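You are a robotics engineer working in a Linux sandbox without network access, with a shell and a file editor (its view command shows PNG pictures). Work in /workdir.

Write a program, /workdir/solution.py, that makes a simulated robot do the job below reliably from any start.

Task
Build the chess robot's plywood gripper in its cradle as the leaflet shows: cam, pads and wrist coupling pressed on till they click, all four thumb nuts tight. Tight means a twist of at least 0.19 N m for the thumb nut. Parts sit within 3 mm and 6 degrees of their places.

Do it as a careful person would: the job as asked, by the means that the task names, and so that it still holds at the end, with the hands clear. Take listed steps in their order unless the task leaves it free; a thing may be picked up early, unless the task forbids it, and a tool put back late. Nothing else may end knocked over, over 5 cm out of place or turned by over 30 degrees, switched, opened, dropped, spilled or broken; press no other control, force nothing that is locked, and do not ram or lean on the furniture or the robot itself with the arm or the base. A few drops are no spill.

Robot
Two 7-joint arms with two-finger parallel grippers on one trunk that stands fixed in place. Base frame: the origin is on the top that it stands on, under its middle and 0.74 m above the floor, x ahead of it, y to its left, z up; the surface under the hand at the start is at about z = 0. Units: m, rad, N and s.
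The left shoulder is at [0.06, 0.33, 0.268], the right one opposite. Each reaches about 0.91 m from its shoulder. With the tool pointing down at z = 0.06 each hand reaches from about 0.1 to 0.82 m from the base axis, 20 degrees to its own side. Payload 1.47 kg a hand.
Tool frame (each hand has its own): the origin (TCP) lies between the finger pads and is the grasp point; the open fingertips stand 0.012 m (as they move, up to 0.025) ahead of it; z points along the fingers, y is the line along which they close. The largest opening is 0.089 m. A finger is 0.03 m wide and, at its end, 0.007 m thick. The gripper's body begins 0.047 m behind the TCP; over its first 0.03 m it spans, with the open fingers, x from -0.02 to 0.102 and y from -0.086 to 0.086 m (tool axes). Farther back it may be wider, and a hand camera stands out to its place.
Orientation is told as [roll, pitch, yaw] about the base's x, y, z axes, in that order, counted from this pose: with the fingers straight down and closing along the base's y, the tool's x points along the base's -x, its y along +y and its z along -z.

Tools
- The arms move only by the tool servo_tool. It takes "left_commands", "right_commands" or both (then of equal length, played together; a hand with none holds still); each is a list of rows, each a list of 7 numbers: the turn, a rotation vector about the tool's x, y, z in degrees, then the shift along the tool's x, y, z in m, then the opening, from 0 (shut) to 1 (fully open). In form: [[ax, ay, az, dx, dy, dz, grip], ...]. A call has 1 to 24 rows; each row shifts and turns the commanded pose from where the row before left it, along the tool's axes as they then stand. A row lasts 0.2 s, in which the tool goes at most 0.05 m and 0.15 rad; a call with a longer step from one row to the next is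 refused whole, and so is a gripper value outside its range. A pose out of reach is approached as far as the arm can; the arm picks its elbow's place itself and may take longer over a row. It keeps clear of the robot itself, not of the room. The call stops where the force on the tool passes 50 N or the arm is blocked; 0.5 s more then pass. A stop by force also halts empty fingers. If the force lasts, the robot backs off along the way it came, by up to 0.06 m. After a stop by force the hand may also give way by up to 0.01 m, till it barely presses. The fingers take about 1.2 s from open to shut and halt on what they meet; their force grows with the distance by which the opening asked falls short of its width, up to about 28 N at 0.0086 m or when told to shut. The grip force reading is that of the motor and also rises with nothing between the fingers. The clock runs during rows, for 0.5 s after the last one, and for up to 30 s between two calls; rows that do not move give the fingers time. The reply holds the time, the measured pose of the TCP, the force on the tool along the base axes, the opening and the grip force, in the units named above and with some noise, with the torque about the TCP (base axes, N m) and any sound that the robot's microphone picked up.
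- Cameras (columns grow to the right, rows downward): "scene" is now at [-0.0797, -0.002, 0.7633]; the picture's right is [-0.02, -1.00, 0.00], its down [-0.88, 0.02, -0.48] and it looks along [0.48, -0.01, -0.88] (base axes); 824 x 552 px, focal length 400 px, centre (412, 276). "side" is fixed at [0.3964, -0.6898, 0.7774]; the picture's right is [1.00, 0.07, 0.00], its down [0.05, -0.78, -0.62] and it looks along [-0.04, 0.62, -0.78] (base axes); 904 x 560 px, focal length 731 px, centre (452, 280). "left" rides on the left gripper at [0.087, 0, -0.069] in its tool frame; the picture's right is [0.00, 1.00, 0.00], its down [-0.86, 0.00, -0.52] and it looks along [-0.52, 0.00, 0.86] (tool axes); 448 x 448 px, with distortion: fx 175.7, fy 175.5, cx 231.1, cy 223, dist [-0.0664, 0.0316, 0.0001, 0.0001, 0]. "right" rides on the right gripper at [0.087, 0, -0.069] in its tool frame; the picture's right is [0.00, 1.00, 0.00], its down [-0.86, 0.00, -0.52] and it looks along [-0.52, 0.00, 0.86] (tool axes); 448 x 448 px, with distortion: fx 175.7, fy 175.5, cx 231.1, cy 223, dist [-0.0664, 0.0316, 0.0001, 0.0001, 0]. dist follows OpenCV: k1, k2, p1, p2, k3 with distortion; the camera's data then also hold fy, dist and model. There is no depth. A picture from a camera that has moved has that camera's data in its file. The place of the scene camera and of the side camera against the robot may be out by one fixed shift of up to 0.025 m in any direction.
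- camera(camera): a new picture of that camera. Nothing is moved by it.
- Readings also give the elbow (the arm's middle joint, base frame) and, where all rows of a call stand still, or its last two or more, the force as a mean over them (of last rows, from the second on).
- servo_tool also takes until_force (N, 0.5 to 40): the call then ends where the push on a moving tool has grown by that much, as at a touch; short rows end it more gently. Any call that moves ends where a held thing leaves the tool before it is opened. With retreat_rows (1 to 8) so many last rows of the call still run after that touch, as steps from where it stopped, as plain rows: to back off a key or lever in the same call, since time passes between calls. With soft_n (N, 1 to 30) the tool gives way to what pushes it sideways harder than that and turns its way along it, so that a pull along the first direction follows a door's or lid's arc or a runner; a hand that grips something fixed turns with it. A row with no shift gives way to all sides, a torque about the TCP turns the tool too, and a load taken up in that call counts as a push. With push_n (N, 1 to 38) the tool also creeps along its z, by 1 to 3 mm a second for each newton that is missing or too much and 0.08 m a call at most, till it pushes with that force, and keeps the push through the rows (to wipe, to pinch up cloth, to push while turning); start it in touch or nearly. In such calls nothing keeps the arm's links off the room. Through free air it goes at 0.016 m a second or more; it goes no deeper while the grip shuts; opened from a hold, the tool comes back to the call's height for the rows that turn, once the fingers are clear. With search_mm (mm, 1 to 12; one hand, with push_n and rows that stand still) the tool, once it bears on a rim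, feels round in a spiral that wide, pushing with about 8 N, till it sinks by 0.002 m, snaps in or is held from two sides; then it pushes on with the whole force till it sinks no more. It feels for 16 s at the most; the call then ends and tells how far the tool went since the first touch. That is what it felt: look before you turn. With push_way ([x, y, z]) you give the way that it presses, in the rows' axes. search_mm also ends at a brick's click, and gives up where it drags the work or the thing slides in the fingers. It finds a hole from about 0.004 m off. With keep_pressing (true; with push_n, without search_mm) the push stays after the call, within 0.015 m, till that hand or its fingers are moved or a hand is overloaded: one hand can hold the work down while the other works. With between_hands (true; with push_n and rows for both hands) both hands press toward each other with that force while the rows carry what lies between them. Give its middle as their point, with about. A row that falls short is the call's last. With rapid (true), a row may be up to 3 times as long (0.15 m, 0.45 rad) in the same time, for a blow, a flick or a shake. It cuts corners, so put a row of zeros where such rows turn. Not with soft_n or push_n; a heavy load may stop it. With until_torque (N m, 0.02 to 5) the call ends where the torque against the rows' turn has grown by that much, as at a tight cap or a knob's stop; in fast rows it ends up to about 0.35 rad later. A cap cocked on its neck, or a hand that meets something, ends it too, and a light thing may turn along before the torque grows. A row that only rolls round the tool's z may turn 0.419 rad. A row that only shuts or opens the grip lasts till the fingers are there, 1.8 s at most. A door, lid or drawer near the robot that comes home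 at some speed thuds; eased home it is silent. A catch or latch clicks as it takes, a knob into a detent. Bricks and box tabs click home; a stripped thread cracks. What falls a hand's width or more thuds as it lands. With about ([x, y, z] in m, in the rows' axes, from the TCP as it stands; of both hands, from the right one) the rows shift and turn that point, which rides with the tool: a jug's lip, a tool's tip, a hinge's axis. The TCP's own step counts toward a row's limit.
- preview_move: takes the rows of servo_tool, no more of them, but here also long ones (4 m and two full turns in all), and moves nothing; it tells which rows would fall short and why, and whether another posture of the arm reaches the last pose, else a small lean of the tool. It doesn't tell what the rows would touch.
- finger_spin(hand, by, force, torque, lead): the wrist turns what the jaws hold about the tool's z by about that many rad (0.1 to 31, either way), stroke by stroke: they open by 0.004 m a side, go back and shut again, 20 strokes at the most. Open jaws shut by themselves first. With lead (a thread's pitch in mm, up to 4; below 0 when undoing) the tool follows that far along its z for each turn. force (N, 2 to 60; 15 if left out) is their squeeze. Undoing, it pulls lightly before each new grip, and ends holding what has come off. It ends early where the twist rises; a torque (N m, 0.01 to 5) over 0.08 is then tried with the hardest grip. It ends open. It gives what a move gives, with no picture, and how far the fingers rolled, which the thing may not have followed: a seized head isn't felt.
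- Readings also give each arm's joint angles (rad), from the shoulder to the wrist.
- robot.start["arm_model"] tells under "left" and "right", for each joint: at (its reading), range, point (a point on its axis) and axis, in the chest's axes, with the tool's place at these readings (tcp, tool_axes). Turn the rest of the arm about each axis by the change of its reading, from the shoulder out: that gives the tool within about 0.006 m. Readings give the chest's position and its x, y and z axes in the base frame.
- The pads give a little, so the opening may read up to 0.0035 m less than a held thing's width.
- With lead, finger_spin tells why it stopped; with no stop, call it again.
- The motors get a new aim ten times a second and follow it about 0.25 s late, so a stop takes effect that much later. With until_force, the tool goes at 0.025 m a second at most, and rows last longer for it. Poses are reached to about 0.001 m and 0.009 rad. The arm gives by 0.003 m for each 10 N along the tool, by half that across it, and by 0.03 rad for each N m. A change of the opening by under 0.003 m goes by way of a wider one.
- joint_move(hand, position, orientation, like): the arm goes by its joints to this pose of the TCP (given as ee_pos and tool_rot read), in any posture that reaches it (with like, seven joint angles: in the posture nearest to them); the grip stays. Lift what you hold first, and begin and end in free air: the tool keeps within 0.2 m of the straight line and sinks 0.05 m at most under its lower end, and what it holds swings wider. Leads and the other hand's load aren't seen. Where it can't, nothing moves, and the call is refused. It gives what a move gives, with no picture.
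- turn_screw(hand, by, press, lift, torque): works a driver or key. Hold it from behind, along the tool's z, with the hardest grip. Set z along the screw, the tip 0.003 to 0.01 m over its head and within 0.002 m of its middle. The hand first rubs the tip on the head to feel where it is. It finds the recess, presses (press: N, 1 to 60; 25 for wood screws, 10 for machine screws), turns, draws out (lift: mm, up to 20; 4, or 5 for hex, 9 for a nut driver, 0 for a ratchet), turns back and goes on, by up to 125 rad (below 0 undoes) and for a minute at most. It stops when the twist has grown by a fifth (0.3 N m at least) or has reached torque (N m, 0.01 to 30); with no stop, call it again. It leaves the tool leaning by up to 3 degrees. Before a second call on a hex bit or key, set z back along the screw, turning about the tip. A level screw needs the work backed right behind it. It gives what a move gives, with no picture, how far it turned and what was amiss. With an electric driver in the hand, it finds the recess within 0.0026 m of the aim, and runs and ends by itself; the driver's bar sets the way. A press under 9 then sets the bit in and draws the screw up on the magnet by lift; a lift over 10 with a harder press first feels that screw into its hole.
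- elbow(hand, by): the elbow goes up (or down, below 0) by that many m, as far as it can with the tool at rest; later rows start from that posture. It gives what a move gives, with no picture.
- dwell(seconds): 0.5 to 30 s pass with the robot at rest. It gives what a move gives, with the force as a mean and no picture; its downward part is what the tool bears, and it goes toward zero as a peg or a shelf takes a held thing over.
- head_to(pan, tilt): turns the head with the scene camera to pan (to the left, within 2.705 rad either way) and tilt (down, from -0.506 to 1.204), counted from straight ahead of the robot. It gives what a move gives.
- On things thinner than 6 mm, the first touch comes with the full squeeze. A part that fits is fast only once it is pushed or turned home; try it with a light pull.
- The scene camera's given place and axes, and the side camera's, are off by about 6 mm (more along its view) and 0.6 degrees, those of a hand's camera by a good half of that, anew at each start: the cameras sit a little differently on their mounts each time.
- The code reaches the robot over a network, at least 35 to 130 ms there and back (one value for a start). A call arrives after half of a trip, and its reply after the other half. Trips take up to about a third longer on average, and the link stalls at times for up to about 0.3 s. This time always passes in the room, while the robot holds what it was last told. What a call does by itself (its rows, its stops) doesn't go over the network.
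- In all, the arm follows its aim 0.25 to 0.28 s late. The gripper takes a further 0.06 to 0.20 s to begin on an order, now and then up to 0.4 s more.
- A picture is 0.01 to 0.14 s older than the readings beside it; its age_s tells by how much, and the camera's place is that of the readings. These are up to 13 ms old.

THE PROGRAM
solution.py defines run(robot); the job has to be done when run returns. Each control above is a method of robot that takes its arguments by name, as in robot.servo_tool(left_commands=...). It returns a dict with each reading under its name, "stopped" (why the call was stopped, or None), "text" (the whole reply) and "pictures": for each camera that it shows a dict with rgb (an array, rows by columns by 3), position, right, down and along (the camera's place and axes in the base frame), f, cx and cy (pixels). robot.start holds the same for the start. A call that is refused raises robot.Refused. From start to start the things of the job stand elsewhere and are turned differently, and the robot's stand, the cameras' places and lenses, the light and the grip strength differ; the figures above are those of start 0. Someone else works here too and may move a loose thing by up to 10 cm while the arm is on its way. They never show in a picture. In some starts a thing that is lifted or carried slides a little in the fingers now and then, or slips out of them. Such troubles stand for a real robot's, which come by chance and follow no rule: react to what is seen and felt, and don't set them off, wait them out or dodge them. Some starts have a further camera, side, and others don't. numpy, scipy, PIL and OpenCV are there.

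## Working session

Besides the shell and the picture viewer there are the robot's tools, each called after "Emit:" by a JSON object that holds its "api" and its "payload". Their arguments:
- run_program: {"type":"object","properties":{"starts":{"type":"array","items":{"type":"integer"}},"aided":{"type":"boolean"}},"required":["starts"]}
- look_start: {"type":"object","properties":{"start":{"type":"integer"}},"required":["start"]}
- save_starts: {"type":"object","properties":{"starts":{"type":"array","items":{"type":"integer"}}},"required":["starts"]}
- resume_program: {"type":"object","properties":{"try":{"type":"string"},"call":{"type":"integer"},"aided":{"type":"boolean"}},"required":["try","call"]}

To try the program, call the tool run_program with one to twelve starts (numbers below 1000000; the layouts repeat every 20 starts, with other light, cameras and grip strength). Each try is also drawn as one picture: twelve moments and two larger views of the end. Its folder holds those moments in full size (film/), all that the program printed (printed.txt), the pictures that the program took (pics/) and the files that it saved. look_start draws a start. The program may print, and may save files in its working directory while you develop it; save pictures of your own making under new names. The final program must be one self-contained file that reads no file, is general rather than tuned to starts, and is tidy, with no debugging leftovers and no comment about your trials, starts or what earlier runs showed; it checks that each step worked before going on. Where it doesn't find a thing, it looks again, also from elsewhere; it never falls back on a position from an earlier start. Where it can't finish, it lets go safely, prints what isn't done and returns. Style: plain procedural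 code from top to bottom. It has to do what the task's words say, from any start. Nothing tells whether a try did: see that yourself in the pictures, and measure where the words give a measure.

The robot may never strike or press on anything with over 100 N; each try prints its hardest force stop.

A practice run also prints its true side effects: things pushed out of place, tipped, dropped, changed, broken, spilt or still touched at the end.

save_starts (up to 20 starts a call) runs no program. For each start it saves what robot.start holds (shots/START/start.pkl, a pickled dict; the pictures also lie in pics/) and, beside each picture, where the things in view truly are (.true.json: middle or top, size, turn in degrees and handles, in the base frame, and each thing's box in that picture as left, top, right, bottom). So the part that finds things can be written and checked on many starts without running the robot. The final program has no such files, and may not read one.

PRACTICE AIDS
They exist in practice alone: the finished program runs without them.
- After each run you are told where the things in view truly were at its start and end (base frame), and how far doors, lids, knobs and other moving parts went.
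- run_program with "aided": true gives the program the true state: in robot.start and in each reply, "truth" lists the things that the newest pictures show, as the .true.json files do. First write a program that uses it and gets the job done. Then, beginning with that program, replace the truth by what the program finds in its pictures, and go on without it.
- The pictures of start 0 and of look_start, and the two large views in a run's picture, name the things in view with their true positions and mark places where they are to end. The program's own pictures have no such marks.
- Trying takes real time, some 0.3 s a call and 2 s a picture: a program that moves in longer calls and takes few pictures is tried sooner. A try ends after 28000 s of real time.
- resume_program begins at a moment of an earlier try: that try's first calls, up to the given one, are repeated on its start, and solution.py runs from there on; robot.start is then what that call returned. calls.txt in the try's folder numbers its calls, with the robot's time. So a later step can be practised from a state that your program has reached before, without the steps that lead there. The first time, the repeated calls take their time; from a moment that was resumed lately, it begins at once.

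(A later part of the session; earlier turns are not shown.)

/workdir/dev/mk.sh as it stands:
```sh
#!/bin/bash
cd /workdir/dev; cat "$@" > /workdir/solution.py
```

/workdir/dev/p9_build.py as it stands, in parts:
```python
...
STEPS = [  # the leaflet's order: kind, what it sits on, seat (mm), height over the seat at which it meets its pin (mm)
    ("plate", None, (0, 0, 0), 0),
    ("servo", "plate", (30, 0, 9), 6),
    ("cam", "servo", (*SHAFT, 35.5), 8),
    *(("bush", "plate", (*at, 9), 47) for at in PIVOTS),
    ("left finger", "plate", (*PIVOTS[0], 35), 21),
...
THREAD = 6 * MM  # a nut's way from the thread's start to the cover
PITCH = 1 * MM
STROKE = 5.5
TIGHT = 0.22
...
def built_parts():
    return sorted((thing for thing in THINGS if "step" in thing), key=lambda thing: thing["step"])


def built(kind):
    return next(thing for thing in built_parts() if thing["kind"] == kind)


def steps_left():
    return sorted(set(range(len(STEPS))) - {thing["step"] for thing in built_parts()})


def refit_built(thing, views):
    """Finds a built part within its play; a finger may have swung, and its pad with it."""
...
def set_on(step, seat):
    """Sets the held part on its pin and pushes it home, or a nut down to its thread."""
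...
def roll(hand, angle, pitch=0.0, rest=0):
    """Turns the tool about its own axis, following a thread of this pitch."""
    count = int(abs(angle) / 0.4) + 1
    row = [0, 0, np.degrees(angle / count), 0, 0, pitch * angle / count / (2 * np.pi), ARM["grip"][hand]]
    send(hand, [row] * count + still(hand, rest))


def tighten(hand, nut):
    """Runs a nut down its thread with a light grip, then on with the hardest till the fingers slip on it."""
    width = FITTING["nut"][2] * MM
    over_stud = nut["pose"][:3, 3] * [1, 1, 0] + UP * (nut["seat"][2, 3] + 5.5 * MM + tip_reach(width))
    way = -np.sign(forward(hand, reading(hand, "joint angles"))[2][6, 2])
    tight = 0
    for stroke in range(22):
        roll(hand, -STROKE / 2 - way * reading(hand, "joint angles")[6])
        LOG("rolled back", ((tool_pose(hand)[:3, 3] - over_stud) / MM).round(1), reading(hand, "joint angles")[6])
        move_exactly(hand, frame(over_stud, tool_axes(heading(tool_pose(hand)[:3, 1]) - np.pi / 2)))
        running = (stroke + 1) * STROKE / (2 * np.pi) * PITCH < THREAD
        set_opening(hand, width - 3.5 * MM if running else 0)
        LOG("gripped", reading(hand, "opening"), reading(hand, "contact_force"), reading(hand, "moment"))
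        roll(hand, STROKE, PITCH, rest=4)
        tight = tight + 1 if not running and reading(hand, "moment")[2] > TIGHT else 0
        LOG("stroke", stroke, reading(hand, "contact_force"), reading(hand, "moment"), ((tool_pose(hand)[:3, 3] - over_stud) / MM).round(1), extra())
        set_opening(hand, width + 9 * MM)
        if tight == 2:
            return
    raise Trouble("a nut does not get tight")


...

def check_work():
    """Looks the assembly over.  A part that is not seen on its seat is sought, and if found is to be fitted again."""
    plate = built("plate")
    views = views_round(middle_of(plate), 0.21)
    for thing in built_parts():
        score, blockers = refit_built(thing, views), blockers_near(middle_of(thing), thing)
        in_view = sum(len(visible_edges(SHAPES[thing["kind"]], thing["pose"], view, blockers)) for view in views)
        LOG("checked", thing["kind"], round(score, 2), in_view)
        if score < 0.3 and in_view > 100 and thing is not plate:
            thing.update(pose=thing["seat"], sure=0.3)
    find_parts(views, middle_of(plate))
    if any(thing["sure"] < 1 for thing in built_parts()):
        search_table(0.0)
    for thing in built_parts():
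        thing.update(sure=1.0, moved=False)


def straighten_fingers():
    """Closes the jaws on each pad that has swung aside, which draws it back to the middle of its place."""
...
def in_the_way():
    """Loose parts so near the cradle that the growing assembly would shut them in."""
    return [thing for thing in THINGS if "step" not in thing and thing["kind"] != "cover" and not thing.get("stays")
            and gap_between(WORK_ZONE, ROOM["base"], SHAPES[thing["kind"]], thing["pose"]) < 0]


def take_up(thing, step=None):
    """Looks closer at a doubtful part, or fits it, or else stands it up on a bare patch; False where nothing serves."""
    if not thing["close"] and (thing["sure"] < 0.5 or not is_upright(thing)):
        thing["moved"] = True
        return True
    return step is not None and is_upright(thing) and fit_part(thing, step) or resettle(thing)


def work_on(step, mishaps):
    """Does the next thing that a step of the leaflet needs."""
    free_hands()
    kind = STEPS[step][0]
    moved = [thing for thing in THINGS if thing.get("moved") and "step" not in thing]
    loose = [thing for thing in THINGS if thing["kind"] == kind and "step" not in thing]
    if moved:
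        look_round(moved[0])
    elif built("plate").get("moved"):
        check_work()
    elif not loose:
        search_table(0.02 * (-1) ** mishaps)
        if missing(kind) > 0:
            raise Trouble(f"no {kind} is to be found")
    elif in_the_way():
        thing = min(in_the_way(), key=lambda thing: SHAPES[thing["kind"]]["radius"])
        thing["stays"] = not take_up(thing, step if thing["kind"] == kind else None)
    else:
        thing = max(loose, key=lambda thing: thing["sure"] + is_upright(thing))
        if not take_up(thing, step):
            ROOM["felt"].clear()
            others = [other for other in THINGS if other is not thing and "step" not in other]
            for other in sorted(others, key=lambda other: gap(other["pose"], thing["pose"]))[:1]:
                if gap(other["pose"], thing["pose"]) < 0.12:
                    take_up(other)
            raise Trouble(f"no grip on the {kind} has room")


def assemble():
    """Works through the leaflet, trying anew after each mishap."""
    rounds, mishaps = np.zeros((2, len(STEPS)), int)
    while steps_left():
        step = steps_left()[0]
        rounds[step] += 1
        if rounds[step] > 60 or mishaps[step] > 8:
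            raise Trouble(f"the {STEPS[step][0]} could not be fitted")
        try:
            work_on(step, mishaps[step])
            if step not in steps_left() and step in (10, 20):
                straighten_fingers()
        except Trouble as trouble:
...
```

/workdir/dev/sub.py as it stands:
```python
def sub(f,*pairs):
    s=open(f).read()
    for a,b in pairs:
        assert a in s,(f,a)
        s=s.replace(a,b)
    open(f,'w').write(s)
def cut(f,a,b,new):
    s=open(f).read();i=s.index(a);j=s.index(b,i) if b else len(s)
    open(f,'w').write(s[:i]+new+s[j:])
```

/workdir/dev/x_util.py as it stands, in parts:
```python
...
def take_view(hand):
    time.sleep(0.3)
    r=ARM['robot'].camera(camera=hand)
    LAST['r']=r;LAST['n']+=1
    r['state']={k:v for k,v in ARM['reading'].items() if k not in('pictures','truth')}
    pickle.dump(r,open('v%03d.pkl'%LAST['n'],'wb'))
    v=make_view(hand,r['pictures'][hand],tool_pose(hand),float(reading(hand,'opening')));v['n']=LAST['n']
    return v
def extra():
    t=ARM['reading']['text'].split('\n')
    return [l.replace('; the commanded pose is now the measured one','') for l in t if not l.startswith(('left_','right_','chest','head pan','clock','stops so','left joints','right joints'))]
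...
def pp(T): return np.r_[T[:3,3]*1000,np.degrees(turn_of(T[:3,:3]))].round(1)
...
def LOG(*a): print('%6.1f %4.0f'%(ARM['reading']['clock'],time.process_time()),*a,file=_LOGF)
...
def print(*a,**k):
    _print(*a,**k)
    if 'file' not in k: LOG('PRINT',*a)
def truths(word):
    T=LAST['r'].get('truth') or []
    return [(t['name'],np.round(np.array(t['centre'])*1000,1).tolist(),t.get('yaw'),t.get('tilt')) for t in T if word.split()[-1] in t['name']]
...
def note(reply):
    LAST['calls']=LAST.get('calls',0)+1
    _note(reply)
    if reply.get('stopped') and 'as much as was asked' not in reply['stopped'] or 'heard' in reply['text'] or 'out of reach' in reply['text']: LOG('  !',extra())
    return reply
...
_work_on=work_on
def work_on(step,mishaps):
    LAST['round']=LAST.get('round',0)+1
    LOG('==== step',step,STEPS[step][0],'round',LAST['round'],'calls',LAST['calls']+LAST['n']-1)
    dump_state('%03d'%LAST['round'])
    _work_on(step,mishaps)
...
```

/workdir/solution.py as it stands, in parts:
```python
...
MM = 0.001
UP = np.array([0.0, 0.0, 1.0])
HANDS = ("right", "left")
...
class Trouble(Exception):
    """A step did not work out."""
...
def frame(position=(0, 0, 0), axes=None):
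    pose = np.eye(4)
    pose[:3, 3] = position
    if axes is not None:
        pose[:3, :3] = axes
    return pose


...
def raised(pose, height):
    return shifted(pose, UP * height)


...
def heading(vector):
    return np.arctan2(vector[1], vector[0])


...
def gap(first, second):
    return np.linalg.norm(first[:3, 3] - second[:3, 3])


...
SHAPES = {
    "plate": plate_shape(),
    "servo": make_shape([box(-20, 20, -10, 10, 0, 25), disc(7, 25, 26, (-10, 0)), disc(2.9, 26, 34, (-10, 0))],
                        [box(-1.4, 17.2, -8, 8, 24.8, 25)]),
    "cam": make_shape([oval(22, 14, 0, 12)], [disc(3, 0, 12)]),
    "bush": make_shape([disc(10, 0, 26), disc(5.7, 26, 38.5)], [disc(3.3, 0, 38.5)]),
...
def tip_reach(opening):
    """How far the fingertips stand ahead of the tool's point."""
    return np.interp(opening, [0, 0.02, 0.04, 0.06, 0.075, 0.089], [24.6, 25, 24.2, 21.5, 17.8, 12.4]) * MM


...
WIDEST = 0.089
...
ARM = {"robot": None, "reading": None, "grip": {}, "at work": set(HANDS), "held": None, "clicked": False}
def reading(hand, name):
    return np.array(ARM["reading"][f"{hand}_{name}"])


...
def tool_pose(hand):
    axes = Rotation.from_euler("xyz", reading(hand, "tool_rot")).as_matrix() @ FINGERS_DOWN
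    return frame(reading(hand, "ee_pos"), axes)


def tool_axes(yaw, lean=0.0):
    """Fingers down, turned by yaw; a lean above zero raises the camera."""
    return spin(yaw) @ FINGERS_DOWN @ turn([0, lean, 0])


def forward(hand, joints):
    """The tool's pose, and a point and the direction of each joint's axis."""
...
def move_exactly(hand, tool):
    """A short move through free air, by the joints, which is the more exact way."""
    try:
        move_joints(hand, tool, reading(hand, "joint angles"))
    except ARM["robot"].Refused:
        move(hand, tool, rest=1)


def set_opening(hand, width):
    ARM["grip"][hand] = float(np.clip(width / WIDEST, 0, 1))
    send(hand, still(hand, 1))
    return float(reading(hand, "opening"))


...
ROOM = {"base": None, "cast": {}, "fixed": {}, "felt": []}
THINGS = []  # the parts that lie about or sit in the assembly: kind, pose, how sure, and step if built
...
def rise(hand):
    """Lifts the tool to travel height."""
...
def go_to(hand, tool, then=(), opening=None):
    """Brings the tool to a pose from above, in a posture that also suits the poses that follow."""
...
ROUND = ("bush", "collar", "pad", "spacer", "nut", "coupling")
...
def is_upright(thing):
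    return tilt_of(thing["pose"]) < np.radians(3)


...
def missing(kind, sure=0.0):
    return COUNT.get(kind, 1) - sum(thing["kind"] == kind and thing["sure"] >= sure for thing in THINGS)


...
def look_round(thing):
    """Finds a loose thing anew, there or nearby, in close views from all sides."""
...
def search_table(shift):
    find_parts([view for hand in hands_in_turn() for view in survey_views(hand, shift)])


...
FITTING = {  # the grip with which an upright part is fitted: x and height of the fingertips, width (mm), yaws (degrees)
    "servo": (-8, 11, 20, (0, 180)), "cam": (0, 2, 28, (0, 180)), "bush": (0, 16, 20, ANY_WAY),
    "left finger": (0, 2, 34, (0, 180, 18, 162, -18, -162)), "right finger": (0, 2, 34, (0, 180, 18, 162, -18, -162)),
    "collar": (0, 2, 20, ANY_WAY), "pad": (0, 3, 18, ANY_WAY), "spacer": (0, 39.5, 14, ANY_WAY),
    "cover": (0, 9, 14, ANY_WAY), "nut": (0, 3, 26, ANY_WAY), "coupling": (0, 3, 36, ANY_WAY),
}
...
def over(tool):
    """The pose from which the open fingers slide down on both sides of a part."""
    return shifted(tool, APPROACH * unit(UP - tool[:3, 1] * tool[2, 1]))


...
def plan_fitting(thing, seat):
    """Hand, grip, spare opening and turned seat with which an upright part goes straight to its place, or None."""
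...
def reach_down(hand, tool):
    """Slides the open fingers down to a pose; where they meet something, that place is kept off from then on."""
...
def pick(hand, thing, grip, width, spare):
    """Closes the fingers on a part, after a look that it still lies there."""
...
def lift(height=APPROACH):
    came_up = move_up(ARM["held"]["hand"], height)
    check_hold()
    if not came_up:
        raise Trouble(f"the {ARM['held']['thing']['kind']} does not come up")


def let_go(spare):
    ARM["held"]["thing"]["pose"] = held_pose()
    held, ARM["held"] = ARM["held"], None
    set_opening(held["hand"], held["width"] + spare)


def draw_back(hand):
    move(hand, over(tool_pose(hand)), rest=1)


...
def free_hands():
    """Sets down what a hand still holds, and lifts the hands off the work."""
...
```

```bash
cd /workdir/dev; cat > /tmp/edit1.py <<'EOF'
from sub import *
f='p9_build.py'
sub(f,('''    return sorted(set(range(len(STEPS))) - {thing["step"] for thing in built_parts()})''',
'''    return sorted(set(range(len(STEPS))) - {thing["step"] for thing in built_parts() if not thing.get("slack")})'''))
cut(f,'def tighten(','def check_work(','''def look_back(hand, thing):
    """Lifts the hand off a part that has been fitted; unless the part shows on its seat, the work is to be checked."""
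    thing["pose"] = thing["seat"]
    draw_back(hand)
    built("plate")["moved"] = refit_built(thing, [take_view(hand)]) < 0.35
    LOG("truth", truths(thing["kind"]), truths("finger") + truths("pad") if thing["step"] > 5 else "")


def tighten(nut):
    """Runs a nut down its thread with a light grip, then on with the hardest till the fingers slip on it."""
    width, tight = FITTING["nut"][2] * MM, 0
    over_stud = nut["pose"][:3, 3] * [1, 1, 0] + UP * (nut["seat"][2, 3] - 0.5 * MM + tip_reach(width))
    hand, tool = nut["slack"], frame(over_stud, tool_pose(nut["slack"])[:3, :3])
    if gap(tool_pose(hand), tool) > 0.07:
        tool = frame(over_stud, tool_axes(0))
        go_to(hand, over(tool), [tool])
    set_opening(hand, width + 9 * MM)
    reach_down(hand, tool)
    way = -np.sign(forward(hand, reading(hand, "joint angles"))[2][6, 2])
    for stroke in range(16):
        roll(hand, -STROKE / 2 - way * reading(hand, "joint angles")[6])
        LOG("rolled back", ((tool_pose(hand)[:3, 3] - over_stud) / MM).round(1), reading(hand, "joint angles")[6])
        move_exactly(hand, frame(over_stud, tool_axes(heading(tool_pose(hand)[:3, 1]) - np.pi / 2)))
        running = nut["pose"][2, 3] - STROKE / (2 * np.pi) * PITCH > nut["seat"][2, 3] - THREAD
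        set_opening(hand, width - 3.5 * MM if running else 0)
        LOG("gripped", reading(hand, "opening"), reading(hand, "contact_force"), reading(hand, "moment"))
        roll(hand, STROKE, PITCH, rest=4)
        nut["pose"] = raised(nut["pose"], -STROKE / (2 * np.pi) * PITCH if running else 0)
        tight = tight + 1 if not running and reading(hand, "moment")[2] > TIGHT else 0
        LOG("stroke", stroke, reading(hand, "contact_force"), reading(hand, "moment"), ((tool_pose(hand)[:3, 3] - over_stud) / MM).round(1), extra())
        set_opening(hand, width + 9 * MM)
        if tight == 2:
            nut.update(slack=None, seat=raised(nut["seat"], -THREAD))
            return look_back(hand, nut)
    raise Trouble("a nut does not get tight")


def fit_part(thing, step):
    """Carries an upright part to its seat and fits it; False where the hand cannot do that from where it lies."""
    kind = thing["kind"]
    seat = ROOM["base"] @ frame(np.multiply(STEPS[step][2], MM))
    plan = plan_fitting(thing, seat)
    if plan is None:
        return False
    hand, grip, spare, turned = plan
    LOG("fit", kind, hand, "part", pp(thing["pose"]), "tool", pp(thing["pose"] @ grip), "seat tool", pp(turned @ grip), spare)
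    pick(hand, thing, grip, FITTING[kind][2] * MM, spare)
    lift()
    set_on(step, turned)
    let_go(9 * MM if kind == "nut" else 7 * MM)
    ROOM["felt"].clear()
    thing.update(step=step, seat=seat if kind in ROUND else turned, sure=1.0, moved=False, slack=kind == "nut" and hand)
    look_back(hand, thing)
    if kind in ("pad", "coupling") and not any(STEPS[later][0] == kind for later in steps_left()):
        built("plate")["jostled"] = True
    return True


''')
cut(f,'def work_on(',None,'''def work_on(step, mishaps):
    """Does the next thing that a step of the leaflet needs."""
    free_hands()
    kind, plate = STEPS[step][0], built("plate")
    moved = [thing for thing in THINGS if thing.get("moved") and "step" not in thing]
    loose = [thing for thing in THINGS if thing["kind"] == kind and "step" not in thing]
    slack = [thing for thing in THINGS if thing.get("slack")]
    if moved:
        look_round(moved[0])
    elif plate.get("moved"):
        check_work()
    elif plate.get("jostled"):
        straighten_fingers()
        plate.update(jostled=False, moved=not steps_left())
    elif slack:
        tighten(slack[0])
    elif not loose:
        search_table(0.02 * (-1) ** mishaps)
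        if missing(kind) > 0:
            raise Trouble(f"no {kind} is to be found")
    elif in_the_way():
        thing = min(in_the_way(), key=lambda thing: SHAPES[thing["kind"]]["radius"])
        thing["stays"] = not take_up(thing, step if thing["kind"] == kind else None)
    else:
        thing = max(loose, key=lambda thing: thing["sure"] + is_upright(thing))
        if not take_up(thing, step):
            ROOM["felt"].clear()
            others = [other for other in THINGS if other is not thing and "step" not in other]
            for other in sorted(others, key=lambda other: gap(other["pose"], thing["pose"]))[:1]:
                if gap(other["pose"], thing["pose"]) < 0.12:
                    take_up(other)
            raise Trouble(f"no grip on the {kind} has room")


def assemble():
    """Works through the leaflet, trying anew after each mishap."""
    rounds, mishaps = np.zeros((2, len(STEPS)), int)
    while steps_left() or built("plate").get("jostled") or built("plate").get("moved"):
        step = min(steps_left(), default=0)
        rounds[step] += 1
        if rounds[step] > 60 or mishaps[step] > 8:
            raise Trouble(f"the {STEPS[step][0]} could not be fitted" if step else "the pads are not straight")
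        try:
            work_on(step, mishaps[step])
        except (Trouble, ARM["robot"].Refused) as trouble:
            mishaps[step] += 1
            print(f"Trying again, as {trouble}.")


def withdraw():
    """Lets go of anything still held and lifts the hands clear."""
    try:
        free_hands()
        for hand in ARM["at work"]:
            rise(hand)
    except (Trouble, ARM["robot"].Refused) as trouble:
        print(f"The hands are not clear, as {trouble}.")


def run(robot):
    ARM["robot"] = robot
    note(robot.start)
    for hand in HANDS:
        ARM["grip"][hand] = min(1.0, float(reading(hand, "opening")) / (WIDEST - MM))
    try:
        get_bearings()
        assemble()
        print("The gripper is built.")
    except (Trouble, robot.Refused) as trouble:
        print(f"Stopped, as {trouble}.  Not done: {', '.join(STEPS[step][0] for step in steps_left())}.")
    withdraw()
''')
EOF
PYTHONPATH=. python /tmp/edit1.py
cat >> x_util.py <<'EOF'
_get_bearings=get_bearings
def get_bearings():
    _get_bearings();LOG('base',pp(ROOM['base']),'truth',truths('plate'),{k:missing(k) for k in SHAPES if missing(k)})
_assemble=assemble
def assemble():
    import os
    _assemble()
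_w2=work_on
def work_on(step,mishaps):
    import os
    if os.path.exists('/workdir/dev/STOP') or ARM['reading']['clock']>3300: raise SystemError('dev stop')
    _w2(step,mishaps)
EOF
./mk.sh p[0-9]*.py x_util.py; cat > undef.py <<'EOF'
import ast,builtins,sys,symtable
src=open(sys.argv[1] if len(sys.argv)>1 else '/workdir/solution.py').read()
top=symtable.symtable(src,'s','exec');G={s.get_name() for s in top.get_symbols() if s.is_assigned() or s.is_imported() or s.is_namespace()};used=set()
def walk(t):
    for s in t.get_symbols():
        if s.is_referenced() and (s.is_global() or t is top):
            used.add(s.get_name())
            if s.get_name() not in G and not hasattr(builtins,s.get_name()): print('undefined',s.get_name(),'in',t.get_name())
    for c in t.get_children(): walk(c)
walk(top);print('unused',sorted(G-used))
EOF
python undef.py; df -h /workdir | tail -1; du -sh ../runs; free -m
```

```text
unused ['backed_off', 'begin', 'st']
/dev/vda        252G  2.9G   79G   4% /
1.4G	../runs
               total        used        free      shared  buff/cache   available
Mem:            3987         366        3442          13         401        3620
Swap:              0           0           0
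```

```bash
cd /workdir/dev; rm -f STOP; cat > guard.sh <<'EOF'
#!/bin/bash
# guard.sh minutes : lets dev runs stop at their next round after that long
rm -f /workdir/dev/STOP; pkill -f "sleep 99.[0-9]*m" 2>/dev/null
id=$RANDOM; echo $id > /workdir/dev/guard.id
setsid nohup bash -c "sleep $(( $1 * 60 )); [ \"\$(cat /workdir/dev/guard.id)\" = $id ] && touch /workdir/dev/STOP" >/dev/null 2>&1 &
EOF
chmod +x guard.sh; ./guard.sh 120
```

```text
(no output)
```

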